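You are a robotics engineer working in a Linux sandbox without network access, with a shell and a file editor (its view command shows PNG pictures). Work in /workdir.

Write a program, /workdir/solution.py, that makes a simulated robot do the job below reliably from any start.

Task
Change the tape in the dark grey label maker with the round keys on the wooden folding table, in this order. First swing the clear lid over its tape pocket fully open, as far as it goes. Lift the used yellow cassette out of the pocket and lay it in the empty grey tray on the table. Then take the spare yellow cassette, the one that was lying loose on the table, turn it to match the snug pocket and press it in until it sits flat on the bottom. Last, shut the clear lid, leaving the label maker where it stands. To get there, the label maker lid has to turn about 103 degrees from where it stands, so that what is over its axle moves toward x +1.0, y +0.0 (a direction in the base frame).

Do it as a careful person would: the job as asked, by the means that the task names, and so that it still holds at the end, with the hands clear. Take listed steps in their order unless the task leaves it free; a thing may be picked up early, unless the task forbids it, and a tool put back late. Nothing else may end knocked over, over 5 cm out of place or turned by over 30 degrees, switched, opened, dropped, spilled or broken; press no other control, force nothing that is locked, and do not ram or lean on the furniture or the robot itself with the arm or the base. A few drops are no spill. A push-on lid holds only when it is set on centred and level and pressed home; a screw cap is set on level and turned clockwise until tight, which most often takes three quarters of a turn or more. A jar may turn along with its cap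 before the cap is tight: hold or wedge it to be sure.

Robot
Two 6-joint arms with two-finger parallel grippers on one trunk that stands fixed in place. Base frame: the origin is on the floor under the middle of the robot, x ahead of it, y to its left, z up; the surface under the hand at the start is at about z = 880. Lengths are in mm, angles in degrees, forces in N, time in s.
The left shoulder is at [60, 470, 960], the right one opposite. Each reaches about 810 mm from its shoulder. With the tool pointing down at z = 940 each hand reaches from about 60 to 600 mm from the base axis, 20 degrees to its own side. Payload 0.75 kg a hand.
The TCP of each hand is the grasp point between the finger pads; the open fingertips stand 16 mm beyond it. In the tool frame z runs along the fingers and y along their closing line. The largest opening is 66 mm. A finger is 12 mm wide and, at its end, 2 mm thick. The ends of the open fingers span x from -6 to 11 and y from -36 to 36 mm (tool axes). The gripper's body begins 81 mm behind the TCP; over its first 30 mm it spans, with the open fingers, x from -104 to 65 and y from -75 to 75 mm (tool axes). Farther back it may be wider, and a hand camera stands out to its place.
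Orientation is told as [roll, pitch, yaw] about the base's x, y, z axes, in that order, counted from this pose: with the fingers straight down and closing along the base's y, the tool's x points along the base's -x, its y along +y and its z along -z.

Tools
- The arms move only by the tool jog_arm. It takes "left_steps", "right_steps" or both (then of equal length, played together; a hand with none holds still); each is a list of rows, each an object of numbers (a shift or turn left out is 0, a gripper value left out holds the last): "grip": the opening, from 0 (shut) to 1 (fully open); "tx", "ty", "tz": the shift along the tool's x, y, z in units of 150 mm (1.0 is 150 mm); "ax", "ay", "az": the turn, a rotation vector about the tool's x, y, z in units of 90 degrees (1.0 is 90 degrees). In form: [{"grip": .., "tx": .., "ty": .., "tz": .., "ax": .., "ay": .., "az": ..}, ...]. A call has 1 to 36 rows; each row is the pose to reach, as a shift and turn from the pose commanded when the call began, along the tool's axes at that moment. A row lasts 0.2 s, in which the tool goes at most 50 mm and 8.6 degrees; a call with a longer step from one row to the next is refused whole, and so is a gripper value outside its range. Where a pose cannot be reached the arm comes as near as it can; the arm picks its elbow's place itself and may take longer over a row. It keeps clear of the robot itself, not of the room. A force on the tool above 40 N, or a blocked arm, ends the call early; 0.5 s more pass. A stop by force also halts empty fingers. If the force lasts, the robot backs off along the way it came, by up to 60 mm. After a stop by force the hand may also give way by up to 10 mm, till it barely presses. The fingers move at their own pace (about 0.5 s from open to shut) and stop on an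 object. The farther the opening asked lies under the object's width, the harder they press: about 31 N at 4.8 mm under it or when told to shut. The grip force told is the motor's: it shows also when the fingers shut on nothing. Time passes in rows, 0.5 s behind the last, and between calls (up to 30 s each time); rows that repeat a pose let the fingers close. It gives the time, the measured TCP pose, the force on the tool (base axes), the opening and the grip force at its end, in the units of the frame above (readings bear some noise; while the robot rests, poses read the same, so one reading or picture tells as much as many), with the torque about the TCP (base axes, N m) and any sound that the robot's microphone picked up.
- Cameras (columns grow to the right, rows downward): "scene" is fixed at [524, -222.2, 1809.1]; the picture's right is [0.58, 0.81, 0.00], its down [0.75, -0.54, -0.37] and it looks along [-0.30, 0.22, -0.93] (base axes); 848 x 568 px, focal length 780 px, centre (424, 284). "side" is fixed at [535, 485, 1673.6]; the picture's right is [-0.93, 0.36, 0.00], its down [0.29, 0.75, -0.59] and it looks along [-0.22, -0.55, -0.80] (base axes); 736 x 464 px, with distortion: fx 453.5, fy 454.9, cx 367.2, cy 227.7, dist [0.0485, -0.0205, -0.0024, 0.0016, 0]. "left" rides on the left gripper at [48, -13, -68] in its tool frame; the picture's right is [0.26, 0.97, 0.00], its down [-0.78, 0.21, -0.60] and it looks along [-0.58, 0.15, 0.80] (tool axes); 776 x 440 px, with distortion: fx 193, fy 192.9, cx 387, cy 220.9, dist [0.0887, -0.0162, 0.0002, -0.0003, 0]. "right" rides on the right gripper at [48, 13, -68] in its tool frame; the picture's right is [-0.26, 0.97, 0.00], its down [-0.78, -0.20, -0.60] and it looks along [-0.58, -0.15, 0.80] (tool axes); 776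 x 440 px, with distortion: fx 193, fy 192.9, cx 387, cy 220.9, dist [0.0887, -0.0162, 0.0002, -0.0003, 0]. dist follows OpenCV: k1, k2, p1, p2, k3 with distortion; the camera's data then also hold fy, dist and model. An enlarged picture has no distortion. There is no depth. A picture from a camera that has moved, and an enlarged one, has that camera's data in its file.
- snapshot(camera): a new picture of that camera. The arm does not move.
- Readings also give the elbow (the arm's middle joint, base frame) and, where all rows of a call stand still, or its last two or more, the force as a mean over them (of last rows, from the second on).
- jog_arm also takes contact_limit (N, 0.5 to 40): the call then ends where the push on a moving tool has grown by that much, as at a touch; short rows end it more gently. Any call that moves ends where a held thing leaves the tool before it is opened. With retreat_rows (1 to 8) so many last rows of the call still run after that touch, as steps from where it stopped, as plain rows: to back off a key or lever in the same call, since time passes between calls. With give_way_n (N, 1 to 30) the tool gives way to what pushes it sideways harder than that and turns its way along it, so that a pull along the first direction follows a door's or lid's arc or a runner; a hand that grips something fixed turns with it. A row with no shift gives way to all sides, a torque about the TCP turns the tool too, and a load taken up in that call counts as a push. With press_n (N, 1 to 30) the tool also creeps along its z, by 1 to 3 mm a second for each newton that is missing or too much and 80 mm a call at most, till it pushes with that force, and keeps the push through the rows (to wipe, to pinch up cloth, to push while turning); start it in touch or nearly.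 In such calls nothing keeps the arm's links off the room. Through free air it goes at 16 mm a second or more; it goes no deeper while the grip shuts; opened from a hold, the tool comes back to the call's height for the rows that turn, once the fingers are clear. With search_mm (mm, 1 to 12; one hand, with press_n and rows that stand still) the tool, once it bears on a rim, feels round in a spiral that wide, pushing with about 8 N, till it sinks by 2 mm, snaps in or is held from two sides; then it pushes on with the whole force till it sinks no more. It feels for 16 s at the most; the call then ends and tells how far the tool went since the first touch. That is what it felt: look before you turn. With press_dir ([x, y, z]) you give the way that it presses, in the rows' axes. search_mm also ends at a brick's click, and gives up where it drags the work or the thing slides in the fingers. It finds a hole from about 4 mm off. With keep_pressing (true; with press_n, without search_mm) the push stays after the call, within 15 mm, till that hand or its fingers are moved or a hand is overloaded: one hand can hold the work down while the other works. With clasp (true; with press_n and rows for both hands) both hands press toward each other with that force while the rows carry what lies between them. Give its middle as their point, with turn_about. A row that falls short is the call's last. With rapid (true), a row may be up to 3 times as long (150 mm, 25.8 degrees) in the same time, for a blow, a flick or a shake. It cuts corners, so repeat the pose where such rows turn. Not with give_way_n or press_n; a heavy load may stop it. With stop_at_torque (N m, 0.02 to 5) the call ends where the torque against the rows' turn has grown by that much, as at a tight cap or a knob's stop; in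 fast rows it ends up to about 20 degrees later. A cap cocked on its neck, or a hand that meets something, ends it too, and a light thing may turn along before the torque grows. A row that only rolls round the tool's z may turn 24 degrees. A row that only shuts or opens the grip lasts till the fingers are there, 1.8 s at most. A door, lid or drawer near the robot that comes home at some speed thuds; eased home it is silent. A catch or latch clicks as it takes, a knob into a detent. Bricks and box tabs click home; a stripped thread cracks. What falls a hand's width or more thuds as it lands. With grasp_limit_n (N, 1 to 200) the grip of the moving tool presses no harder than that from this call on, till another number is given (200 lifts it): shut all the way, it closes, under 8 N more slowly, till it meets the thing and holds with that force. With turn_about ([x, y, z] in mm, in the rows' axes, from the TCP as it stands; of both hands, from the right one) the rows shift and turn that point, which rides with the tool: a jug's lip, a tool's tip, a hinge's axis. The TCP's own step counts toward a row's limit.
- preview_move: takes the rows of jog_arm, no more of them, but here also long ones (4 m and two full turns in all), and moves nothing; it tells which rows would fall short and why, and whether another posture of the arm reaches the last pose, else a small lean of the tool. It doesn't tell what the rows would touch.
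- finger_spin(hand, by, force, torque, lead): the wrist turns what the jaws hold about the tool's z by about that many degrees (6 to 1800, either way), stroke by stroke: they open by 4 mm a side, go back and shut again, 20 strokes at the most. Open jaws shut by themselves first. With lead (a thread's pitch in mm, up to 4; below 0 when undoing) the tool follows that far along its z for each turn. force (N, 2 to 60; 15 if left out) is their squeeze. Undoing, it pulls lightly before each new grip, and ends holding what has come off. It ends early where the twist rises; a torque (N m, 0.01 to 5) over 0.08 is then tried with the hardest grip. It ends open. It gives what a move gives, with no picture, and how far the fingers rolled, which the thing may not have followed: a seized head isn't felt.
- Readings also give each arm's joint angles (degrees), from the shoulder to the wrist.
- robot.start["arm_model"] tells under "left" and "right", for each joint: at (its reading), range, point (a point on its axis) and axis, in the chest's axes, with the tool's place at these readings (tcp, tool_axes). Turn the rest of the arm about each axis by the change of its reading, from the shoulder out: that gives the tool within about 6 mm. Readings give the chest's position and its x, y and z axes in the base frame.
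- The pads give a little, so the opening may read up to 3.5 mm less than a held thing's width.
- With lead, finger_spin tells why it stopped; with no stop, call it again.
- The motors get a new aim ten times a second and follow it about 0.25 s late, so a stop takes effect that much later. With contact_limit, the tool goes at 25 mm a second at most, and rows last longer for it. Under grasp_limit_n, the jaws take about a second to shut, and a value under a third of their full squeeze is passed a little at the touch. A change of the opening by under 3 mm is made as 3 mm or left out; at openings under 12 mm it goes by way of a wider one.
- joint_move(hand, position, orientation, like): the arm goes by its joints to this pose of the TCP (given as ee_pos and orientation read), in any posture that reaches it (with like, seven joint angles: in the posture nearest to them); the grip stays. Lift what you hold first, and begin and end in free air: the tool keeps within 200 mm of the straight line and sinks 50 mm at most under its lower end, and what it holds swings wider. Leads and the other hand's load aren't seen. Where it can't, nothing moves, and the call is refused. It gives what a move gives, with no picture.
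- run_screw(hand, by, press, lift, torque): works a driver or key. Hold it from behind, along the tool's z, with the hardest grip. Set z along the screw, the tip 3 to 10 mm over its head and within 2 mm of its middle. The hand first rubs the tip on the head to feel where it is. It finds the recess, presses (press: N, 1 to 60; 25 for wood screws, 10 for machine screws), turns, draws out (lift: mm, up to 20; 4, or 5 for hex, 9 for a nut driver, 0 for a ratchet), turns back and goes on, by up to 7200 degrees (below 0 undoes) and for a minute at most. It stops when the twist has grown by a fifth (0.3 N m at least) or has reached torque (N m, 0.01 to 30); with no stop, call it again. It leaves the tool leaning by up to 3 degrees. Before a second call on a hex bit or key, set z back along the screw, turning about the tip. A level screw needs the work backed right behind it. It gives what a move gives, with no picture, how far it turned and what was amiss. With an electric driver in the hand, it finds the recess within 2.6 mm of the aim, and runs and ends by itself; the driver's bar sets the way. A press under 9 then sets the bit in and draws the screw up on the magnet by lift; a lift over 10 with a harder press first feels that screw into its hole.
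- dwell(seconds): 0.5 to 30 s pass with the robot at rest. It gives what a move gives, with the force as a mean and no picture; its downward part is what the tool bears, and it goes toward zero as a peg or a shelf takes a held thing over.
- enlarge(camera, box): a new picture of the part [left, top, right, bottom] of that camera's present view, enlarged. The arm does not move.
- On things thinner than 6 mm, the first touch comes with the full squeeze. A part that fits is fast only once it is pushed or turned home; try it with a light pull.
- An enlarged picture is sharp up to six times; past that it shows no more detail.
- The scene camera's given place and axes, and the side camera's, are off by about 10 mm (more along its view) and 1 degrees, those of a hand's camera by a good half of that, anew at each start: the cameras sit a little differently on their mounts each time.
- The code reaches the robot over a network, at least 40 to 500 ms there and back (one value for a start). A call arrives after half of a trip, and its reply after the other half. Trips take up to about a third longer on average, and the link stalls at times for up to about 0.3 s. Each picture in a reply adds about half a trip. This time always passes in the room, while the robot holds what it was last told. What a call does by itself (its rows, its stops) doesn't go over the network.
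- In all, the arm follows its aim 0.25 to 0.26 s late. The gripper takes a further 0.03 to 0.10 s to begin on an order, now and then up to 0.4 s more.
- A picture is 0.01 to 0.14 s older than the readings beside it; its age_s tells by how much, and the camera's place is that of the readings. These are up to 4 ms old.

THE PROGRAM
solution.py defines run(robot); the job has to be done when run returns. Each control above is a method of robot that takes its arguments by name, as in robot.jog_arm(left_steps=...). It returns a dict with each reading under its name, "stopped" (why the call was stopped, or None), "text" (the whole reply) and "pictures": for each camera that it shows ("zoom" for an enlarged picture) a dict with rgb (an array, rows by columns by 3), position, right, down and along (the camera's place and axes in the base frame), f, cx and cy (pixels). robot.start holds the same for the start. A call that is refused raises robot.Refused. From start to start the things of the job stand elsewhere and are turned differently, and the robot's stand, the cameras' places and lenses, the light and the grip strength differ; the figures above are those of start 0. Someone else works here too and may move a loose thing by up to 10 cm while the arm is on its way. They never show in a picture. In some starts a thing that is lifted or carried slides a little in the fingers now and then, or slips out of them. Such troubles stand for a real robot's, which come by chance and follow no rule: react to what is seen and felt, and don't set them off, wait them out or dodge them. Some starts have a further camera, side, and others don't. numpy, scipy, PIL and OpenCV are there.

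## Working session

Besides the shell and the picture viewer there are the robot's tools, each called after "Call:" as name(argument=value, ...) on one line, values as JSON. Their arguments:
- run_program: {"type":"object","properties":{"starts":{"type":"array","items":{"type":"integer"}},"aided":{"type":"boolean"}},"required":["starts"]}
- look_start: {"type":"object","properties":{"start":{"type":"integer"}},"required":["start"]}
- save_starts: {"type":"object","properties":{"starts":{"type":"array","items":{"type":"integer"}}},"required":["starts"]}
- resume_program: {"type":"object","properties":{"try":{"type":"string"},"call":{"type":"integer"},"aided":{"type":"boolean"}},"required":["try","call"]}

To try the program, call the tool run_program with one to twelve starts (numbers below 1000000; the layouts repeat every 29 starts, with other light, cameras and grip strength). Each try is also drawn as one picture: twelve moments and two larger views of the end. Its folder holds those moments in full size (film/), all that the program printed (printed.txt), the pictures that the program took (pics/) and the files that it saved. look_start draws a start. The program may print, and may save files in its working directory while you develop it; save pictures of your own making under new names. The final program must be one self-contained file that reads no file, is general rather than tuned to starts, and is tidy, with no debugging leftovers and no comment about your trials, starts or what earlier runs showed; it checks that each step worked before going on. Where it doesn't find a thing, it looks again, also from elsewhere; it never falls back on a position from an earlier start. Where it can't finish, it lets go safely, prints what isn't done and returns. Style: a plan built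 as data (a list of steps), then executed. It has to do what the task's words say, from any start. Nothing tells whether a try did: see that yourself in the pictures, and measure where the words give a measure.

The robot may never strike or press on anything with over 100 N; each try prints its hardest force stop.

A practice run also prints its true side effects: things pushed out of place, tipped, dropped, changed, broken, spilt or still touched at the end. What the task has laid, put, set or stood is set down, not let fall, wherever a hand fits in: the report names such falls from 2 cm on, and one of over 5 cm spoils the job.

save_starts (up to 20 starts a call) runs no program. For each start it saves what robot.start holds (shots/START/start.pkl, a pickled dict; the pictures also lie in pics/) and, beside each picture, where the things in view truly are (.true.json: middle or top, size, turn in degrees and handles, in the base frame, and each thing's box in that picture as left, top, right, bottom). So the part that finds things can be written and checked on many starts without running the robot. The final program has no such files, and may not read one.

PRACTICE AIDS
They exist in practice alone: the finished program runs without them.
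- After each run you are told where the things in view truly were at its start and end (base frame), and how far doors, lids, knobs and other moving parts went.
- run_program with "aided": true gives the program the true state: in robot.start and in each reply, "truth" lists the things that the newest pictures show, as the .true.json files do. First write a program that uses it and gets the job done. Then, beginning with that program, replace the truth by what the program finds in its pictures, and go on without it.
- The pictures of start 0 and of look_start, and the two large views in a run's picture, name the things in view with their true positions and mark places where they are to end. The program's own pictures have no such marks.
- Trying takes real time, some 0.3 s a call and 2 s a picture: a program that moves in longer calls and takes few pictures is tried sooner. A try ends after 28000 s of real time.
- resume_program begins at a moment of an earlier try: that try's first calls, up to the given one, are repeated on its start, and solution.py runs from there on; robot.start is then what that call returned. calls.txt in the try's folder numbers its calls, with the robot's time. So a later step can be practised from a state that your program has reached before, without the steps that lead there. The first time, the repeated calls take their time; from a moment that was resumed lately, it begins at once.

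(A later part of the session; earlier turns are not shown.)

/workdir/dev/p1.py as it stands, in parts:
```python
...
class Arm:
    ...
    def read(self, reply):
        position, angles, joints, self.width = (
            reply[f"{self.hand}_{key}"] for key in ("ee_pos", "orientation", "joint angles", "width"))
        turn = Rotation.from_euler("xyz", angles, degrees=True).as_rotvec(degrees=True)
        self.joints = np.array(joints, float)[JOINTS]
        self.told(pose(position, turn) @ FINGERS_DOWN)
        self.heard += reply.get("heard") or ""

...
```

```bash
       *(Part("grey", rod((-70, y, 3), (-70, y, 14), 4)) for y in (-27, 27))]
CASSETTE_SIZE = vec(44, 60, 18)
CASSETTE = [Part("yellow", rounded_box((-22, 22), (-30, 30), (0, 18), 4, 3.8))]
TRAY = [Part("grey", rounded_box((-60, 60), (-90, 90), (0, 30), 7, 1))]
TRAY_FLOOR = 7
SHAPES = {"maker": MAKER, "lid": LID, "tray": TRAY, "used": CASSETTE, "spare": CASSETTE}

# Blocks that stand on the table: x from, x to, y from, y to, height.
BLOCKS = {
    "maker": [(-159, -32, -69, 69, 40), (-149, -91, -52, 52, 46), (-130, -73, -150, -69, 10),
              (-32, 32, -60, 60, 16), (-32, 40, -68, -60, 40), (-32, 40, 60, 68, 40),
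              (32, 46, -68, 68, 45), (46, 86, -71, 71, 132)],
    "tray": [(-60, 60, -90, 90, TRAY_FLOOR), (-60, -56, -90, 90, 30), (56, 60, -90, 90, 30),
             (-60, 60, -90, -86, 30), (-60, 60, 86, 90, 30)],
}

# Spreads of a frame's shift and turn.
FIXED = 0.01
LYING = vec(30, 30, 0.3, 0.2, 0.2, 20)
TUMBLED = vec(30, 30, 25, 15, 15, 20)
HELD = vec(4, 0.7, 3, 1, 6, 1)
REACHES = (12, 8, 5, 3, 2, 1.5)


class World:
    """Frames of the arms, cameras and things, each riding on a parent, and looks at them."""

    def __init__(self, robot):
        self.robot, self.belief, self.nodes = robot, Belief(), {}
        self.arms = {hand: Arm(robot, hand, self.belief) for hand in ("left", "right")}
        self.lenses = robot.start["pictures"]
        self.put("table", None, pose((0, 0, 880)), vec(FIXED, FIXED, 5, FIXED, FIXED, FIXED))
        for camera, picture in self.lenses.items():
            if camera in self.arms:
                self.put(f"{camera} camera", camera, View(camera, picture).told, (6, 6, 6, 0.6, 0.6, 0.6))
            else:
                self.put(f"{camera} camera", None, View(camera, picture).told, (9, 9, 18, 1, 1, 1))

    def put(self, name, parent, frame, spread):
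        self.nodes[name] = parent, inv(self.frame(parent)) @ frame
        self.belief.restart(name, 0, spread)

    def frame(self, name):
        if name is None:
            return np.eye(4)
        if name in self.arms:
            return self.arms[name].now
        parent, rest = self.nodes[name]
        return self.frame(parent) @ rest @ pose(*self.belief[name].reshape(2, 3))

    def relative(self, name, to):
        return inv(self.frame(to)) @ self.frame(name)

    def chain(self, name):
        if name is None:
            return []
        return [name] + ([] if name in self.arms else self.chain(self.nodes[name][0]))

    @property
    def level(self):
        return self.frame("table")[2, 3]

    def headroom(self, points, margin=3):
        """How high points lie over the table or the block under them."""
        top = np.zeros(points.shape[:-1])
        for name in BLOCKS.keys() & self.nodes.keys():
            x, y, _ = np.moveaxis(place(inv(self.frame(name)), points), -1, 0)
            for x0, x1, y0, y1, height in BLOCKS[name]:
                over = (x > x0 - margin) & (x < x1 + margin) & (y > y0 - margin) & (y < y1 + margin)
                top = np.maximum(top, over * height)
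        return points[..., 2] - self.level - top

    def picture(self, camera, points, bare=False):
        """An enlarged picture that holds the points as far as it can, the fingers blanked."""
        lens, eye = self.lenses[camera], f"{camera} camera"
        size = vec(*lens["rgb"].shape[1::-1])
        seen = place(inv(self.frame(eye)), points)
        rays = seen[:, :2] / np.maximum(seen[:, 2:], norm(seen[:, :2], axis=1, keepdims=True) / 1.6)
        k1, k2 = lens.get("dist", (0, 0))[:2]
        square = (rays ** 2).sum(1, keepdims=True)
        pixels = rays * (1 + k1 * square + k2 * square ** 2) * lens["f"] + (lens["cx"], lens["cy"])
        pixels = np.clip(pixels, 0, size)
        half = np.clip(np.ptp(pixels, axis=0) / 2, size / 10, size / 2)
        middle = np.clip((pixels.min(0) + pixels.max(0)) / 2, half, size - half)
        reply = self.robot.enlarge(camera=camera, box=[int(n) for n in (*(middle - half), *(middle + half))])
        view = View(camera, reply["pictures"]["zoom"])
        if camera in self.arms:
            arm = self.arms[camera]
            arm.told(view.told @ inv(self.nodes[eye][1]))
            for finger in () if bare else fingers(arm.width, back=-50):
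                view.cover(place(self.relative(camera, eye), finger))
        return view

    def unhidden(self, eye, points):
        rays = self.frame(eye)[:3, 3] - points
        rays /= norm(rays, axis=1, keepdims=True)
        return (self.headroom(points + np.arange(4, 41, 4)[:, None, None] * rays, margin=1) > 0).all(0)

    def observe(self, view, name, parts, guess=None, reaches=REACHES, least=0.55, gap=2.0):
        """Fit the outlines of a thing to a view; keep the result if enough of them agree."""
        belief, eye = self.belief, f"{view.camera} camera"
        names = sorted(set(self.chain(eye) + self.chain(name)))
        prior = belief.mean.copy()
        if guess is not None:
            parent, rest = self.nodes[name]
            change = inv(self.frame(parent) @ rest) @ guess
            belief.mean[belief.slots[name]] = np.r_[change[:3, 3], turn_of(change)]
        for reach in reaches:
            edges = view.edges(parts, self.relative(name, eye), reach, gap)
            visible = np.ones(len(edges.found), bool)
            if parts is CASSETTE:
                visible = self.unhidden(eye, place(self.frame(name), edges.points))
            found = Edges(*(values[edges.found & visible] for values in edges))
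            if len(found.points) < 20:
                break
            cov = belief.fit(names, lambda: view.misses(found, self.relative(name, eye)) * 5 / reach, prior)
        else:
            seen = self.relative(name, eye)
            agreeing = abs(view.misses(found, seen)) < max(0.7, 1.2 * norm(seen[:3, 3]) / view.focal)
            if agreeing.sum() >= least * visible.sum() and belief.surprise(names, prior) < 8:
                belief.accept(names, cov, prior)
                return True
        belief.mean = prior
        return False

    def look(self, camera, name, spreads=(LYING / 20, LYING), radius=45):
        """Measure a thing again near its place, allowing it ever wider spreads."""
        parts, frame = SHAPES[name], self.frame(name)
        corners = place(frame, np.vstack([part.corners for part in parts]))
        margin = vec(radius, radius, 10) / 2 + 10
        view = self.picture(camera, box(*zip(corners.min(0) - margin, corners.max(0) + margin)))
        if camera in self.arms and camera not in self.chain(name):
            self.belief.loosen(camera, np.full(6, 0.4))
        guesses = [None]
        if radius:
            guesses += view.search(self.frame(f"{camera} camera"), parts, frame, radius, (-8, 0, 8), cell=2)
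        cov = self.belief.cov.copy()
        for spread in spreads:
            self.belief.loosen(name, spread)
            if any(self.observe(view, name, parts, guess) for guess in guesses):
                return True
        self.belief.cov = cov
        return False

    def find(self, camera, name, spreads):
        """Search all of the table within the arms' reach for a thing."""
        middle, radius = vec(420, 0, self.level), 520
        view = self.picture(camera, middle + box((-250, 300), (-radius, radius), (0,)))
        yaws = np.arange(-60, 61, 6) if name == "maker" else np.arange(-90, 90, 6)
        twins = [self.frame(other) for other in self.nodes if other != name and SHAPES.get(other) is SHAPES[name]]
        for guess in view.search(self.frame(f"{camera} camera"), SHAPES[name], pose(middle), radius, yaws):
            if (min(norm(guess[:3, 3] - arm.shoulder) for arm in self.arms.values()) > 730
                    or any(norm((guess - twin)[:2, 3]) < 35 for twin in twins)):
                continue
            self.put(name, "table", guess, LYING)
            if self.look(camera, name, spreads, radius=0):
                return True
            del self.nodes[name]
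        return False

    def calibrate(self, arm):
        """Find how a hand's camera sits, from the outlines of the hand's own fingers."""
        seen = 0
        for opening in (30, FULL_OPENING):
            arm.grip(opening)
            view = self.picture(arm.hand, place(arm.now, box((-25, 25), (-45, 45), (-15, 30))), bare=True)
            parts = [Part("dark", corners) for corners in fingers(arm.width)]
            seen += self.observe(view, arm.hand, parts, None, (14, 12, 10, 8, 6, 4, 3, 2, 1.5, 1), 0.5, 0.7)
        return seen == 2

    def lid_angle(self, camera):
        """How far the lid is open, by its handle, or None where the handle does not show."""
        maker = self.frame("maker")
        view = self.picture(camera, place(maker, box((-165, 100), (-80, 80), (0, 130))))
        self.belief.loosen("maker", LYING / 10)
        if not self.observe(view, "maker", MAKER, least=0.45):
            return None

        def support(angle):
            seen = self.relative("maker", f"{camera} camera") @ pose(HINGE, (0, angle, 0))
            edges = view.edges(LID, seen, 3, 1.5)
            return (edges.found * np.exp(-view.misses(edges, seen) ** 2)).sum() / max(len(edges.found), 40)

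        angle = max(np.arange(-2, WIDE_OPEN + 4, 0.5), key=support)
        return angle if support(angle) > 0.25 else None

    def is_bare(self, view, frame):
        """Whether a cassette at the frame would have plain table under and around it."""
        def tint(points):
            rgb = view.sample(view.project(place(inv(self.frame(f"{view.camera} camera")), points))[None])[0]
            return np.c_[chroma(rgb, 0, 1), chroma(rgb, 1, 2)]

        around = place(self.frame("maker"), box(np.arange(-190, 100, 10), (-200, -170, 100, 120), (0,)))
        spot = tint(place(frame, box(np.arange(-26, 27, 4), np.arange(-48, 49, 4), (0,))))
        odd = norm(spot - np.nanmedian(tint(around), axis=0), axis=1) > 16
        return np.isnan(spot).mean() < 0.5 and odd.mean() < 0.05
E
sed -i 's/while len(places) < 4 and scores.max() > 0.25/while len(places) < 6 and scores.max() > 0.3/' p1.py
cat > p3.py <<'E'


# ---------------------------------------------------------------- ways to carry a cassette

GRIP_HEIGHT = 7.5
CARRY_HEIGHT = 58
SWING_HEIGHT = 120
FULL_STRETCH = 596
HAND = np.vstack([
    box((-20, 20), np.linspace(-75, 75, 7), (-81,)),
    box((42, 60), np.linspace(-24, 24, 3), (-62,)), box((65,), np.linspace(-24, 24, 3), (-81, -111)),
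    box((-60, -82, -104), np.linspace(-21, 21, 3), (-81, -125))])
RESTS = [pose((x, y, 0)) @ yawed(yaw) for x, y, yaw in (
    (-195, 0, 0), (-195, -50, 0), (-195, 50, 0), (0, -140, 0), (0, -140, 90), (-120, 135, 0), (-120, 135, 90))]

Grasp = namedtuple("Grasp", "tool width")
GRASPS = [Grasp(aim((0, 0, GRIP_HEIGHT), heading, lean, spin), CASSETTE_SIZE[1 - heading // 90 % 2])
          for heading in (0, 90, 180, 270) for lean in (12, 22, 27, 31, 35) for spin in (0, 180)]
Transfer = namedtuple("Transfer", "cost arm grasp site target")


class Planner:
    """Chooses the arm, the grasp and, where needed, a resting place on the way."""

    def __init__(self, world):
        self.world = world

    def strain(self, arm, grasp, frame):
        """The cost and the joint angles of holding a cassette at the frame, or None."""
        tool = frame @ grasp.tool
        stretch = max(arm.stretch(tool), arm.stretch(raised(tool, 30)))
        jaws = np.vstack([f for back in range(8, -50, -8) for f in fingers(grasp.width + 8, back)])
        hand = place(tool, HAND)
        room = self.world.headroom(hand).min()
        if stretch > FULL_STRETCH or room < 3 or self.world.headroom(place(tool, jaws)).min() < 1:
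            return None
        joints = arm.inverse(tool)
        if joints is None or arm.leeway(joints) < 10 or arm.inverse(arm.above(tool, SWING_HEIGHT), joints) is None:
            return None
        shortfalls = vec((stretch - 545) / 18, (14 - room) / 4, (46 + self.world.level - hand[:, 2].min()) / 6,
                         (25 - arm.leeway(joints)) / 8, (place(tool, arm.wrist) - frame[:3, 3])[0] / 50,
                         (40 - joints[4]) / 12)
        return np.square(shortfalls.clip(0)).sum(), joints

    def way(self, arm, start, end, joints):
        """Tool poses that take a cassette from over one pose to over another, keeping it level."""
        start, end = (arm.above(tool, CARRY_HEIGHT + GRIP_HEIGHT + self.world.level - place(tool, TIP)[2])
                      for tool in (start, end))
        change = arm.reach(end) - joints
        rough = arm.side * (change[5] - change[0])
        turn = rough + wrapped(yaw_of(end) - yaw_of(start) - rough)
        unturned = pose(place(end, TIP)) @ yawed(-turn) @ pose(-place(end, TIP)) @ end
        poses = []
        for share in np.linspace(0, 1, 9):
            tool = between(start, unturned, share)
            poses.append(pose(place(tool, TIP)) @ yawed(turn * share) @ pose(-place(tool, TIP)) @ tool)
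        return poses, abs(turn)

    def passable(self, arm, grasp, poses, joints):
        load = np.vstack([HAND, place(inv(grasp.tool), box((-22, 22), (-30, 30), (0,)))])
        for tool in poses:
            joints = arm.inverse(tool, joints)
            if joints is None or arm.leeway(joints) < 6 or self.world.headroom(place(tool, load), 8).min() < 5:
                return False
        return True

    def best(self, source, site, targets, arms, grasps=GRASPS):
        """The easiest transfer from the source to one of the targets on the site, or None."""
        options = []
        for arm, grasp in itertools.product(arms, grasps):
            first = self.strain(arm, grasp, source)
            for target in targets if first else ():
                last = self.strain(arm, grasp, self.world.frame(site) @ target)
                if last:
                    cost = first[0] + last[0] + abs(last[1] - first[1]).sum() / 150
                    cost += (norm(target[:2, 3]) / 20) ** 2 if site == "tray" else 0
                    options.append((Transfer(cost, arm, grasp, site, target), first[1]))
        for transfer, joints in sorted(options, key=lambda option: option[0].cost):
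            ends = (frame @ transfer.grasp.tool for frame in (source, self.world.frame(site) @ transfer.target))
            try:
                poses, _ = self.way(transfer.arm, *ends, joints)
            except Failed:
                continue
            if self.passable(transfer.arm, transfer.grasp, poses, joints):
                return transfer
        return None

    def first_leg(self, source, site, targets, rests, grasps):
        """The next transfer: straight to a target, or else to the best of the resting places."""
        arms = self.world.arms.values()
        direct = self.best(source, site, targets, arms, grasps)
        legs = [(direct.cost, direct)] if direct else []
        if not direct or direct.cost > 10:
            for rest in rests():
                there = self.best(source, "maker", [rest, rest @ yawed(180)], arms, grasps)
                onward = there and self.best(self.world.frame("maker") @ rest, site, targets, arms)
                if onward:
                    legs.append((10 + there.cost + onward.cost, there))
        if not legs:
            raise Failed("no hand can take the cassette there")
        return min(legs, key=lambda leg: leg[0])[1]


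# ---------------------------------------------------------------- the job

IN_POCKET = [POCKET, POCKET @ yawed(180)]
IN_TRAY = [pose((0, y, TRAY_FLOOR)) @ yawed(yaw) for y in (0, -25, 25) for yaw in range(0, 360, 30)]
LID_TOP = 47.6


class Job:
    def __init__(self, robot):
        self.world = World(robot)
        self.planner = Planner(self.world)
        self.arms = list(self.world.arms.values())
        self.parked, self.calibrated, self.shunned = set(), set(), []
        self.seated = self.latched = False

    # -- getting about and looking

    def approach(self, arm, goal, opening):
        self.parked.discard(arm)
        if arm.opening != opening:
            arm.grip(opening)
        arm.swing_to(goal)

    def park(self, arm):
        if arm in self.parked:
            return
        if arm.pushing is not None:
            arm.move(raised(arm.now, 12))
        low = self.world.level + SWING_HEIGHT + 15 - arm.tip[2]
        if low > 10:
            arm.move(arm.above(arm.now, min(low, 30)), arm.above(arm.now, low), pace=16)
        arm.swing_to(aim((170, arm.side * 270, self.world.level + 210), lean=15))
        self.parked.add(arm)

    def park_all(self):
        for arm in self.arms:
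            self.park(arm)

    def viewpoints(self):
        """Cameras to look with, one after the other: the fixed ones, then the hands over the table."""
        self.park_all()
        yield from (camera for camera in ("scene", "side") if camera in self.world.lenses)
        for arm in self.arms:
            for y in (120, 330):
                self.approach(arm, aim((330, arm.side * y, self.world.level + 200), lean=5), FULL_OPENING)
                yield arm.hand
            self.park(arm)

    def locate(self, name, spreads=(LYING / 20, LYING)):
        """Measure where a thing is now; search for it if it is not where it was."""
        for camera in self.viewpoints():
            known = name in self.world.nodes
            if known and self.world.look(camera, name, spreads) or self.world.find(camera, name, spreads):
                return
        raise Failed(f"the {name} is not to be seen")

    def see(self, arm, name, *more, **options):
        if not self.world.look(arm.hand, name, *more, **options):
            raise Failed(f"the {arm.hand} hand does not see the {name} where it was")

    def near_and_far(self):
        maker = self.world.frame("maker")[:3, 3]
        return sorted(self.arms, key=lambda arm: norm(arm.shoulder - maker) - 20 * arm.side)

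    def survey(self):
        self.park_all()
        for arm in self.arms:
            for lean in (15, 30, 5):
                if arm not in self.calibrated:
                    arm.swing_to(aim((170 + 3 * abs(lean - 15), arm.side * 270, self.world.level + 210), lean=lean))
                    if self.world.calibrate(arm):
                        self.calibrated.add(arm)
        self.locate("maker")
        self.world.put("used", "maker", self.world.frame("maker") @ POCKET, LYING / 5)
        self.locate("tray")
        self.locate("spare")

    def surveyed(self):
        return len(self.calibrated) == 2 and {"maker", "tray", "spare"} <= self.world.nodes.keys()

    # -- the lid

    def lid_angle(self):
        for camera in ("scene", "side"):
            angle = self.world.lid_angle(camera) if camera in self.world.lenses else None
            if angle is not None:
                return angle
        return None

    def at_lid(self, arm, angle, point, lean=45):
        """The pose with the fingertips at a point of the lid's frame, the hand off to its own side."""
        tip = place(pose(HINGE, (0, angle, 0)), vec(*point) * (1, arm.side, 1))
        return self.world.frame("maker") @ pose(tip, (0, -8, 0)) @ aim((0, 0, 0), -90 * arm.side, lean, 180)

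    def hold_down(self, arm, force):
        def touch():
            return self.world.frame("maker") @ aim((-64, 20 * arm.side, 40.5), -55 * arm.side, 40, 90 * arm.side)

        self.approach(arm, arm.above(touch(), 100), 0)
        self.see(arm, "maker")
        arm.move(raised(touch(), 25))
        self.see(arm, "maker")
        arm.settle(raised(touch(), 4), within=2)
        arm.press(touch(), force)

    def pull_handle(self, arm, start, end):
        def grip(angle):
            return self.at_lid(arm, angle, HANDLE) @ pose((0, 0, 7))

        self.approach(arm, raised(grip(start), 60) @ pose((0, 0, -50)), 32)
        self.see(arm, "maker")
        arm.move(grip(start) @ pose((0, 0, -35)))
        self.see(arm, "maker")
        arm.settle(grip(start))
        arm.grip(0)
        try:
            if not 4 < arm.width < 12:
                raise Failed("the fingers missed the lid's handle")
            for part in np.array_split(np.linspace(start, end, 13)[1:], 6):
                arm.move(*map(grip, part), pace=4, free=False)
            if arm.width < 4 or norm(arm.miss(grip(end))) > 15:
                raise Failed("the lid did not follow its handle")
        finally:
            arm.move(arm.now, free=False)
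            arm.grip(18)
            arm.move(arm.now @ pose((0, 0, -30)))
        arm.move(pose((0, 75 * arm.side, 5)) @ arm.now)
        arm.grip(0)

    def open_lid(self, attempt):
        self.locate("maker")
        angle = (self.lid_angle() or 0) if attempt else 0
        arm, holder = self.near_and_far()
        self.hold_down(holder, 18 + 6 * attempt)
        if angle < 45:
            self.pull_handle(arm, max(angle, 0), 58)
            angle = 58
        else:
            self.approach(arm, raised(self.at_lid(arm, angle, (-75, 100, -25)), 40), 0)
            self.see(arm, "maker")
        arm.move(self.at_lid(arm, angle, (-75, 95, -25)), self.at_lid(arm, angle, (-75, 50, -25)))
        sweep = np.linspace(min(angle, WIDE_OPEN - 5), WIDE_OPEN + 1 + 3 * attempt, 6)
        arm.move(*(self.at_lid(arm, a, (-75, 50, -5)) for a in sweep), pace=5, free=False)
        arm.move(self.at_lid(arm, WIDE_OPEN, (-75, 50, -25)), self.at_lid(arm, WIDE_OPEN, (-75, 105, -25)))
        self.park(arm)
        self.park(holder)

    def lid_is_open(self):
        return (self.lid_angle() or 0) > WIDE_OPEN - 2.6

    def shut_lid(self, attempt):
        self.locate("maker")
        angle = min(self.lid_angle() or 0, WIDE_OPEN)
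        arm = self.near_and_far()[0]
        self.approach(arm, raised(self.at_lid(arm, angle, (-75, 105, 25), 50), 40), 0)
        self.see(arm, "maker")
        arm.move(self.at_lid(arm, angle, (-75, 100, 25), 50), self.at_lid(arm, angle, (-75, 50, 25), 50))
        arm.heard = ""
        sweep = np.linspace(angle, 5, 11)
        arm.move(*(self.at_lid(arm, a, (-73, 48, 5), min(30 + a / 3, 50)) for a in sweep), pace=6, free=False)
        self.see(arm, "maker")
        touch = self.at_lid(arm, 0, (-73, 48, LID_TOP - HINGE[2]), 30)
        for force in (6, 13, 20, 28):
            arm.press(touch, force)
            if "click" in arm.heard:
                break
        self.latched = "click" in arm.heard or abs(arm.miss(touch)[2]) < 2
        self.park(arm)

    def lid_is_shut(self):
        return self.latched and (self.lid_angle() or 0) < 10

    # -- the cassettes

    def rests(self):
        maker = self.world.frame("maker")
        view = self.world.picture("scene", place(maker, box((-240, 110), (-210, 200), (0,))))
        for part in MAKER[-2:]:
            view.cover(place(self.world.relative("maker", "scene camera"), part.corners))
        return [rest for rest in RESTS if self.world.is_bare(view, maker @ rest)]

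    def pick(self, name, arm, grasp):
        world = self.world
        planned = world.frame(name)
        self.approach(arm, arm.above(planned @ grasp.tool, SWING_HEIGHT), min(grasp.width + 16, FULL_OPENING))
        for height in (None, 32):
            if height:
                arm.move(arm.above(world.frame(name) @ grasp.tool, height))
            if world.nodes[name][0] == "maker":
                self.see(arm, "maker")
            self.see(arm, name)
            if not self.planner.strain(arm, grasp, world.frame(name)):
                raise Failed(f"the {name} cassette does not lie as it did")
        tool = world.frame(name) @ grasp.tool
        arm.settle(raised(tool, 16), within=1.2)
        arm.move(tool, pace=5, free=False)
        if arm.miss(tool)[2] > 5:
            self.shunned.append(grasp)
            raise Failed(f"the fingers did not get down beside the {name} cassette")
        arm.grip(0)
        if abs(arm.width + 1 - grasp.width) > 4:
            arm.grip(FULL_OPENING)
            raise Failed(f"the fingers missed the {name} cassette")
        world.put(name, arm.hand, arm.now @ inv(grasp.tool), HELD)

    def check_hold(self, name, arm, grasp):
        if arm.width < grasp.width - 8:
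            raise Failed(f"the {name} cassette slipped out of the fingers")
        self.world.look(arm.hand, name, (HELD / 2, HELD * 2), radius=0)

    def carry(self, name, transfer):
        world, (_, arm, grasp, site, target) = self.world, transfer

        def goal():
            return world.frame(site) @ target @ inv(world.relative(name, arm.hand))

        start = arm.now
        poses, _ = self.planner.way(arm, start, goal(), arm.posture)
        arm.move(raised(start, 30), poses[0], pace=8)
        self.check_hold(name, arm, grasp)
        arm.move(*poses[1:], pace=16)
        self.see(arm, site)
        self.check_hold(name, arm, grasp)
        arm.settle(raised(goal(), 28), within=2)
        self.check_hold(name, arm, grasp)
        end = goal()
        arm.move(raised(end, -2), pace=5, free=False)
        if arm.miss(end)[2] > 4:
            raise Failed(f"the {name} cassette did not get down to its place")
        arm.grip(min(grasp.width + 16, FULL_OPENING))
        world.put(name, site, world.frame(site) @ target, LYING / 10)
        arm.move(raised(end, 30), pace=7)

    def bring(self, name, site, targets):
        """Take a cassette to one of the targets on a site, by way of a resting place if need be."""
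        for _ in range(3):
            self.locate(site)
            self.locate(name)
            grasps = [grasp for grasp in GRASPS if not any(grasp is other for other in self.shunned)]
            transfer = self.planner.first_leg(self.world.frame(name), site, targets, self.rests, grasps)
            self.pick(name, transfer.arm, transfer.grasp)
            self.carry(name, transfer)
            self.shunned = []
            if any(transfer.target is target for target in targets):
                return

    def lies_in(self, name, site, half, floor):
        frame = self.world.relative(name, site)
        corners = place(frame, CASSETTE[0].corners)
        return (abs(corners[:, :2]) < half).all() and abs(frame[2, 3] - floor) < 3 and tilt_of(frame) < 5

    def remove_used(self, attempt):
        self.bring("used", "tray", IN_TRAY)

    def used_is_in_tray(self):
        self.locate("tray")
        self.locate("used")
        return self.lies_in("used", "tray", (58, 88), TRAY_FLOOR)

    def insert_spare(self, attempt):
        self.bring("spare", "maker", IN_POCKET)

    def spare_is_in_pocket(self):
        self.locate("maker")
        self.locate("spare")
        return self.lies_in("spare", "maker", (34, 62), POCKET[2, 3])

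    def seat_spare(self, attempt):
        world, arm = self.world, self.near_and_far()[0]

        def touch():
            top = place(world.relative("spare", "maker"), (0, 0, CASSETTE_SIZE[2] + 2))
            return world.frame("maker") @ aim(top, -45 * arm.side, 28, 180)

        self.approach(arm, arm.above(touch(), SWING_HEIGHT), 0)
        self.see(arm, "maker")
        arm.move(raised(touch(), 30))
        self.see(arm, "maker")
        arm.settle(raised(touch(), 4), within=2)
        arm.press(touch(), 10 + 7 * attempt)
        arm.move(touch(), arm.above(touch(), 50))
        self.see(arm, "maker")
        self.see(arm, "spare", (TUMBLED / 8,))
        self.seated = self.lies_in("spare", "maker", (34, 62), POCKET[2, 3])
        self.park(arm)

    def spare_is_seated(self):
        return self.seated

    # -- when a step goes wrong

    def let_go(self):
        """Set down what a hand holds, and take both hands clear."""
        for name, (parent, _) in list(self.world.nodes.items()):
            if parent in self.world.arms and name in SHAPES:
                arm = self.world.arms[parent]
                if arm.width > 10:
                    drop = self.world.headroom(place(self.world.frame(name), CASSETTE[0].corners), 0).min()
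                    arm.move(raised(arm.now, -drop - 2), pace=6, free=False)
                arm.grip(FULL_OPENING)
                self.world.put(name, "table", self.world.frame(name), TUMBLED)
        self.park_all()


Step = namedtuple("Step", "words do check tries")
PLAN = [
    Step("find the label maker, the tray and the spare cassette", lambda job, _: job.survey(), Job.surveyed, 2),
    Step("swing the lid fully open", Job.open_lid, Job.lid_is_open, 3),
    Step("lay the used cassette in the tray", Job.remove_used, Job.used_is_in_tray, 5),
    Step("put the spare cassette in the pocket", Job.insert_spare, Job.spare_is_in_pocket, 5),
    Step("press the spare cassette flat", Job.seat_spare, Job.spare_is_seated, 3),
    Step("shut the lid", Job.shut_lid, Job.lid_is_shut, 3),
]


def carry_out(robot, job, step):
    for attempt in range(step.tries):
        try:
            step.do(job, attempt)
            if step.check(job):
                return True
            print(f"{step.words}: the check says that it is not done")
        except (Failed, robot.Refused) as trouble:
            print(f"{step.words}: {trouble}")
        try:
            job.let_go()
        except (Failed, robot.Refused) as trouble:
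            print(f"letting go: {trouble}")
    return False


def run(robot):
    job = Job(robot)
    for number, step in enumerate(PLAN):
        if not carry_out(robot, job, step):
            print("Not done:", "; ".join(rest.words for rest in PLAN[number:]))
            return
    print("The tape is changed and the lid is shut.")
E
cat > harness.py <<'E'


# ======================= dev harness
import pickle, traceback, sys
np.set_printoptions(precision=1, suppress=True, linewidth=200)
LOG = []
def log(*a): LOG.append(' '.join(str(x) for x in a).replace('np.float64', ''))
class Recorder:
    def __init__(s, robot):
        s._r = robot; s.start = robot.start; s.Refused = robot.Refused; s.calls = [('start', {}, dict(robot.start))]; s.T = {}
        s._note(robot.start)
    def _note(s, r):
        for t in r.get('truth') or []: s.T[t['name']] = t
    def __getattr__(s, name):
        def call(**k):
            try: r = getattr(s._r, name)(**k)
            except s.Refused as e:
                s.calls.append((name, k, 'refused:' + str(e))); raise
            s.calls.append((name, k, dict(r))); s._note(r); return r
        return call
    def truth(s):
        T = s.T
        if not T: return ''
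        g = lambda n, k: T.get(n, {}).get(k); i = lambda v: [int(x) for x in v] if v else None
        c = lambda n: f"{i(g(n,'centre'))} {g(n,'yaw')} t{g(n,'tilt')}"
        return f"| lid {g('label maker lid','now')} bay {i(g('label maker tape bay','top'))} {g('label maker tape bay','yaw')} t{g('label maker','tilt')} U{c('label tape cassette')} S{c('spare tape cassette')}".replace('.0 ', ' ').replace(', ', ',')
def _wrap(cls, name, after):
    f = getattr(cls, name)
    def g(self, *a, **k):
        try: r = f(self, *a, **k)
        except Exception as e:
            log(len(REC.calls) - 1, '!!', name, repr(e)); raise
        after(self, r, *a, **k); return r
    setattr(cls, name, g)
def _arm(tag):
    def after(a, r, *args, **k):
        w = JOB[0].world; rep = REC.calls[-1][2]
        goal = args[0] if tag in ('press', 'swing_to') else args[-1]
        tip = place(inv(w.frame('maker')), a.tip) if 'maker' in w.nodes else a.tip
        log(len(REC.calls) - 1, tag, a.hand[0], tip, f'e{a.miss(goal)}' if tag != 'grip' else f'w{a.width}', f"F{np.array(rep[a.hand + '_ft_force']).round()}", rep.get('heard') or '', REC.truth())
    return after
for _n in ('move', 'press', 'grip', 'swing_to'): _wrap(Arm, _n, _arm(_n))
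_misses = View.misses
def _m(self, edges, frame):
    r = _misses(self, edges, frame); self.lastmiss = r; return r
View.misses = _m
_edges = View.edges
def _e(self, *a):
    r = _edges(self, *a); self.lastn = len(r.found); return r
View.edges = _e
def _obs(w, r, view, name, parts, guess=None, *a, **k):
    m = getattr(view, 'lastmiss', np.zeros(0)); F = w.frame(name); par = w.nodes.get(name, (None,))[0]
    rel = inv(GRASP[0].tool @ w.relative(name, par)) if par in w.arms and name in SHAPES else None
    log(len(REC.calls) - 1, '  obs', view.camera, name, 'OK' if r else 'no', '' if guess is None else 'guess', f'{(abs(m) < .7).sum()}/{len(m)}/{view.lastn}', F[:3, 3], round(yaw_of(F), 1), f't{tilt_of(F):.1f}', '' if rel is None else f'hold {rel[:3,3]} {turn_of(rel)}')
_wrap(World, 'observe', _obs)
_wrap(World, 'lid_angle', lambda w, r, c: log(len(REC.calls) - 1, '  lid', c, r, REC.truth()))
GRASP = [None]
def _leg(p, t, *a, **k):
    GRASP[0] = t.grasp; z = t.grasp.tool[:3, 2]
    log('  plan', t.arm.hand, 'cost', round(t.cost, 1), 'head', round(np.degrees(np.arctan2(z[1], z[0]))), 'lean', round(tilt_of(t.grasp.tool)), 'spin', 180 * (t.grasp.tool[2, 0] > 0), t.site, t.target[:3, 3], round(yaw_of(t.target)))
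_wrap(Planner, 'first_leg', _leg)
JOB = [None]
_init = Job.__init__
def _i(self, robot): JOB[0] = self; _init(self, robot)
Job.__init__ = _i
_carry = carry_out
def carry_out(robot, job, step):
    log('==', step.words); return _carry(robot, job, step)
_run = run
def run(robot):
    global REC
    REC = Recorder(robot); LOG.clear()
    try: _run(REC)
    except Exception: traceback.print_exc(file=sys.stdout)
    finally:
        if not globals().get('REPLAY'):
            pickle.dump(REC.calls, open('calls.pkl', 'wb')); open('log.txt', 'w').write('\n'.join(LOG) + '\n')
E
cat > replay.py <<'E'
import sys,pickle
src=''.join(open(f).read() for f in('p1.py','p2.py','p3.py','harness.py')); open('/tmp/built.py','w').write(src)
REPLAY=True
exec(compile(src,'/tmp/built.py','exec'))
class End(BaseException): pass
class Replay:
    class Refused(Exception): pass
    def __init__(s,C,stop=None): s.C=C; s.i=0; s.start=C[0][2]; s.stop=stop or len(C)
    def __getattr__(s,name):
        def call(**k):
            s.i+=1
            if s.i>=s.stop or s.C[s.i][0]!=name: raise End(f'{s.i} {name}')
            r=s.C[s.i][2]
            if isinstance(r,str): raise s.Refused(r)
            return r
        return call
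def replay(folder,stop=None):
    C=pickle.load(open(folder+'/calls.pkl','rb'))
    try: run(Replay(C,stop))
    except End as e: log('replay ends',e)
    return JOB[0],C
if __name__=='__main__':
    replay(sys.argv[1]); print('\n'.join(LOG))
E
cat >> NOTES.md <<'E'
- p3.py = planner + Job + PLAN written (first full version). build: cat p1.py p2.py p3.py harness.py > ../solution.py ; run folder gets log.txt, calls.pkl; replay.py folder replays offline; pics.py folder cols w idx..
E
cat > tplan.py <<'E'
from replay import *
import json,glob,time
for n in range(20):
    st=pickle.load(open(f'../shots/{n}/start.pkl','rb')); T={}
    for f in glob.glob(f'../shots/{n}/pics/*.true.json'):
        for t in json.load(open(f))['things']: T[t['name']]=t
    class R: start=st
    w=World(R); P=Planner(w)
    for k,tn in(('maker','label maker tape bay'),('spare','spare tape cassette'),('tray','odds and ends tray')):
        t=T[tn]; w.put(k,'table',pose((*(t.get('top') or t['centre'])[:2],880))@yawed(t['yaw']+90),LYING)
    LOG.clear(); t0=time.time()
    for src,site,tg in((w.frame('maker')@POCKET,'tray',IN_TRAY),(w.frame('spare'),'maker',IN_POCKET)):
        for i in range(3):
            try: t=P.first_leg(src,site,tg,lambda:RESTS,GRASPS)
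            except Exception as e: log('FAIL',e); break
            src=w.frame(t.site)@t.target
            if any(t.target is x for x in tg): break
    print(n,w.frame('maker')[:2,3],f'{time.time()-t0:.0f}s',' |'.join(l.replace('  plan','').replace('cost ','c').replace('head ','h').replace('lean ','l').replace('spin ','s') for l in LOG).replace('  ',' '))
E
python3 tplan.py
```

```text
0 [460. 100.] 6s  left c0.6 h0 l22 s180 maker [-195. -50.  0.] 0 | right c0.8 h0 l31 s0 tray [0. 0. 7.] 0 | left c0.8 h0 l31 s0 maker [ 0. 0. 16.] 0
1 [460.  50.] 6s  left c0.5 h0 l27 s0 maker [-195. -50.  0.] 0 | right c0.7 h0 l31 s0 tray [0. 0. 7.] 90 | left c2.6 h180 l22 s0 maker [ 0. 0. 16.] 180
2 [460. 100.] 0s  left c7.9 h0 l35 s0 tray [ 0. -25.  7.] 150 | left c1.4 h180 l12 s180 maker [ 0. 0. 16.] 180
3 [460.  50.] 6s  left c0.5 h0 l27 s0 maker [-195. -50.  0.] 0 | right c0.7 h0 l22 s180 tray [0. 0. 7.] 0 | left c1.0 h0 l31 s0 maker [ 0. 0. 16.] 0
4 [460.  50.] 6s  left c0.5 h0 l27 s0 maker [-195. -50.  0.] 0 | right c0.7 h0 l27 s0 tray [0. 0. 7.] 30 | left c0.8 h0 l31 s0 maker [ 0. 0. 16.] 0
5 [460.  50.] 6s  left c0.5 h0 l27 s0 maker [-195. -50.  0.] 0 | right c0.7 h0 l31 s0 tray [0. 0. 7.] -60 | left c1.0 h0 l31 s0 maker [ 0. 0. 16.] 0
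6 [510.  50.] 5s  left c1.8 h0 l31 s0 maker [-195. -50.  0.] 0 | right c0.7 h0 l27 s0 tray [0. 0. 7.] 60 | left c4.0 h0 l31 s0 maker [ 0. 0. 16.] 0
7 [460.   0.] 1s  right c4.2 h0 l31 s0 tray [0. 0. 7.] -150 | left c4.2 h180 l31 s0 maker [ 0. 0. 16.] 180
8 [460.  50.] 6s  left c0.5 h0 l27 s0 maker [-195. -50.  0.] 0 | right c0.7 h0 l31 s0 tray [0. 0. 7.] -150 | left c0.9 h180 l31 s0 maker [ 0. 0. 16.] 180
9 [460. -50.] 3s  right c1.1 h0 l31 s0 tray [0. 0. 7.] 150 | left c1.0 h0 l12 s0 maker [-195.  50.  0.] 0 | right c0.5 h0 l27 s0 maker [ 0. 0. 16.] 0
10 [510.  50.] 5s  left c1.8 h0 l31 s0 maker [-195. -50.  0.] 0 | right c0.6 h0 l31 s0 tray [0. 0. 7.] -120 | left c5.4 h180 l31 s0 maker [ 0. 0. 16.] 180
11 [460.  50.] 6s  left c0.5 h0 l27 s0 maker [-195. -50.  0.] 0 | right c0.5 h0 l31 s0 tray [0. 0. 7.] -120 | left c1.4 h0 l22 s180 maker [ 0. 0. 16.] 0
12 [460.  50.] 6s  left c0.5 h0 l27 s0 maker [-195. -50.  0.] 0 | right c0.6 h0 l27 s0 tray [0. 0. 7.] 120 | left c1.9 h0 l22 s180 maker [ 0. 0. 16.] 0
13 [460.  50.] 6s  left c0.5 h0 l27 s0 maker [-195. -50.  0.] 0 | right c0.6 h0 l27 s0 tray [0. 0. 7.] -120 | left c1.0 h0 l22 s180 maker [ 0. 0. 16.] 0
14 [460.  50.] 6s  left c0.5 h0 l27 s0 maker [-195. -50.  0.] 0 | right c0.7 h0 l31 s0 tray [0. 0. 7.] 60 | left c1.0 h180 l31 s0 maker [ 0. 0. 16.] 180
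15 [460.  50.] 6s  left c0.5 h0 l27 s0 maker [-195. -50.  0.] 0 | right c0.6 h0 l31 s0 tray [0. 0. 7.] 60 | left c1.0 h0 l31 s0 maker [ 0. 0. 16.] 0
16 [510.   0.] 10s  right c10.8 h0 l35 s0 tray [0. 0. 7.] -60 | left c12.0 h180 l35 s0 maker [ 0. 0. 16.] 180
17 [460.  50.] 6s  left c0.5 h0 l27 s0 maker [-195. -50.  0.] 0 | right c0.6 h0 l27 s0 tray [0. 0. 7.] 150 | left c0.7 h0 l31 s0 maker [ 0. 0. 16.] 0
18 [460.   0.] 1s  right c4.2 h0 l31 s0 tray [0. 0. 7.] 120 | left c6.6 h180 l31 s0 maker [ 0. 0. 16.] 180
19 [460.  50.] 6s  left c0.5 h0 l27 s0 maker [-195. -50.  0.] 0 | right c0.8 h0 l31 s0 tray [0. 0. 7.] 150 | left c0.8 h180 l27 s0 maker [ 0. 0. 16.] 180
```

```bash
cd /workdir/dev; cat p1.py p2.py p3.py harness.py > ../solution.py; python3 -c "import ast;ast.parse(open('../solution.py').read())"; wc -l p1.py p2.py p3.py
```

```text
  483 p1.py
  226 p2.py
  441 p3.py
 1150 total
```

Call:
run_program(starts=[1], aided=true)

```text
start 1: the program ran to its end; ended at 68 s after 50 calls; force stops 3, the hardest at 42 N; side effects: none; picture: runs/010_start1/film.png
truly, at the start (base frame, mm): label maker lid middle [458.0, 50.0, 925.0], turned to -0.0 degrees (shut 0.0, open 105.0); label tape cassette middle [460.0, 50.0, 905.0], turned -90.0 degrees; odds and ends tray middle [319.0, -237.0, 895.0], turned 149.0 degrees; spare tape cassette middle [317.0, 235.0, 889.0], turned 39.0 degrees; label maker tape bay top [460.0, 50.0, 896.0], turned -90.0 degrees; label maker power key middle [322.0, 85.0, 923.0], slid to -0.0 (shut 0.0, open 4.0); label maker socks key middle [357.0, 90.0, 923.0], slid to -0.0 (shut 0.0, open 4.0); label maker print key middle [322.0, 15.0, 923.0], slid to -0.0 (shut 0.0, open 4.0); label maker towels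 key middle [357.0, 50.0, 923.0], slid to -0.0 (shut 0.0, open 4.0); label maker sheets key middle [357.0, 10.0, 923.0], slid to -0.0 (shut 0.0, open 4.0); label maker middle [400.0, 10.0, 900.0], turned -90.0 degrees; stain brush middle [520.0, 240.0, 897.0], turned -80.0 degrees; sponge middle [520.0, 370.0, 896.0]; label maker cord middle [610.0, 62.0, 890.0]; kitchen scale tare button middle [514.0, -385.0, 899.0], slid to -0.0 (shut 0.0, open 2.0)
truly, at the end (base frame, mm): label maker lid middle [456.0, 47.0, 925.0], turned to -0.0 degrees (shut 0.0, open 105.0); label tape cassette middle [458.0, 48.0, 905.0], turned -90.0 degrees; odds and ends tray middle [319.0, -237.0, 895.0], turned 149.0 degrees; spare tape cassette middle [317.0, 235.0, 889.0], turned 39.0 degrees; label maker tape bay top [458.0, 47.0, 896.0], turned -90.0 degrees; label maker power key middle [320.0, 82.0, 923.0], slid to -0.0 (shut 0.0, open 4.0); label maker socks key middle [355.0, 87.0, 923.0], slid to -0.0 (shut 0.0, open 4.0); yellow dishcloth middle [343.0, -452.0, 881.0], its own corners [[249.0, -358.0, 881.0], [236.0, -526.0, 881.0], [432.0, -542.0, 883.0], [446.0, -375.0, 881.0]], 100% lying open; label maker towels key middle [355.0, 47.0, 923.0], slid to -0.0 (shut 0.0, open 4.0); label maker print key middle [320.0, 12.0, 923.0], slid to -0.0 (shut 0.0, open 4.0); label maker sheets key middle [355.0, 7.0, 923.0], slid to -0.0 (shut 0.0, open 4.0); label maker middle [398.0, 7.0, 900.0], turned -90.0 degrees; stain brush middle [520.0, 240.0, 897.0], turned -80.0 degrees; kitchen scale tare button middle [514.0, -385.0, 899.0], slid to -0.0 (shut 0.0, open 2.0); sponge middle [520.0, 370.0, 896.0]
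truly, parts that move: label maker lid turns from 0 (shut) to 105 (open) degrees: -0 at the start, -0 to -0 on the way, -0 at the end; label maker power key slides from 0 (shut) to 4 (open) mm: -0 at the start, -0 to -0 on the way, -0 at the end; label maker socks key slides from 0 (shut) to 4 (open) mm: -0 at the start, -0 to -0 on the way, -0 at the end; label maker print key slides from 0 (shut) to 4 (open) mm: -0 at the start, -0 to -0 on the way, -0 at the end; label maker towels key slides from 0 (shut) to 4 (open) mm: -0 at the start, -0 to -0 on the way, -0 at the end; label maker sheets key slides from 0 (shut) to 4 (open) mm: -0 at the start, -0 to -0 on the way, -0 at the end; kitchen scale tare button slides from 0 (shut) to 2 (open) mm: -0 at the start, -0 to -0 on the way, -0 at the end
swing the lid fully open: the right arm was stopped: stopped in row 9 (right hand): the force on the tool passed its limit at 40 N (the readings are from after the stop); the commanded pose is now the measured one
swing the lid fully open: the right arm was stopped: stopped in row 9 (right hand): the force on the tool passed its limit at 42 N (the readings are from after the stop); the commanded pose is now the measured one
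swing the lid fully open: the right arm was stopped: stopped in row 8 (right hand): the force on the tool passed its limit at 42 N (the readings are from after the stop); the commanded pose is now the measured one
Not done: swing the lid fully open; lay the used cassette in the tray; put the spare cassette in the pocket; press the spare cassette flat; shut the lid
```

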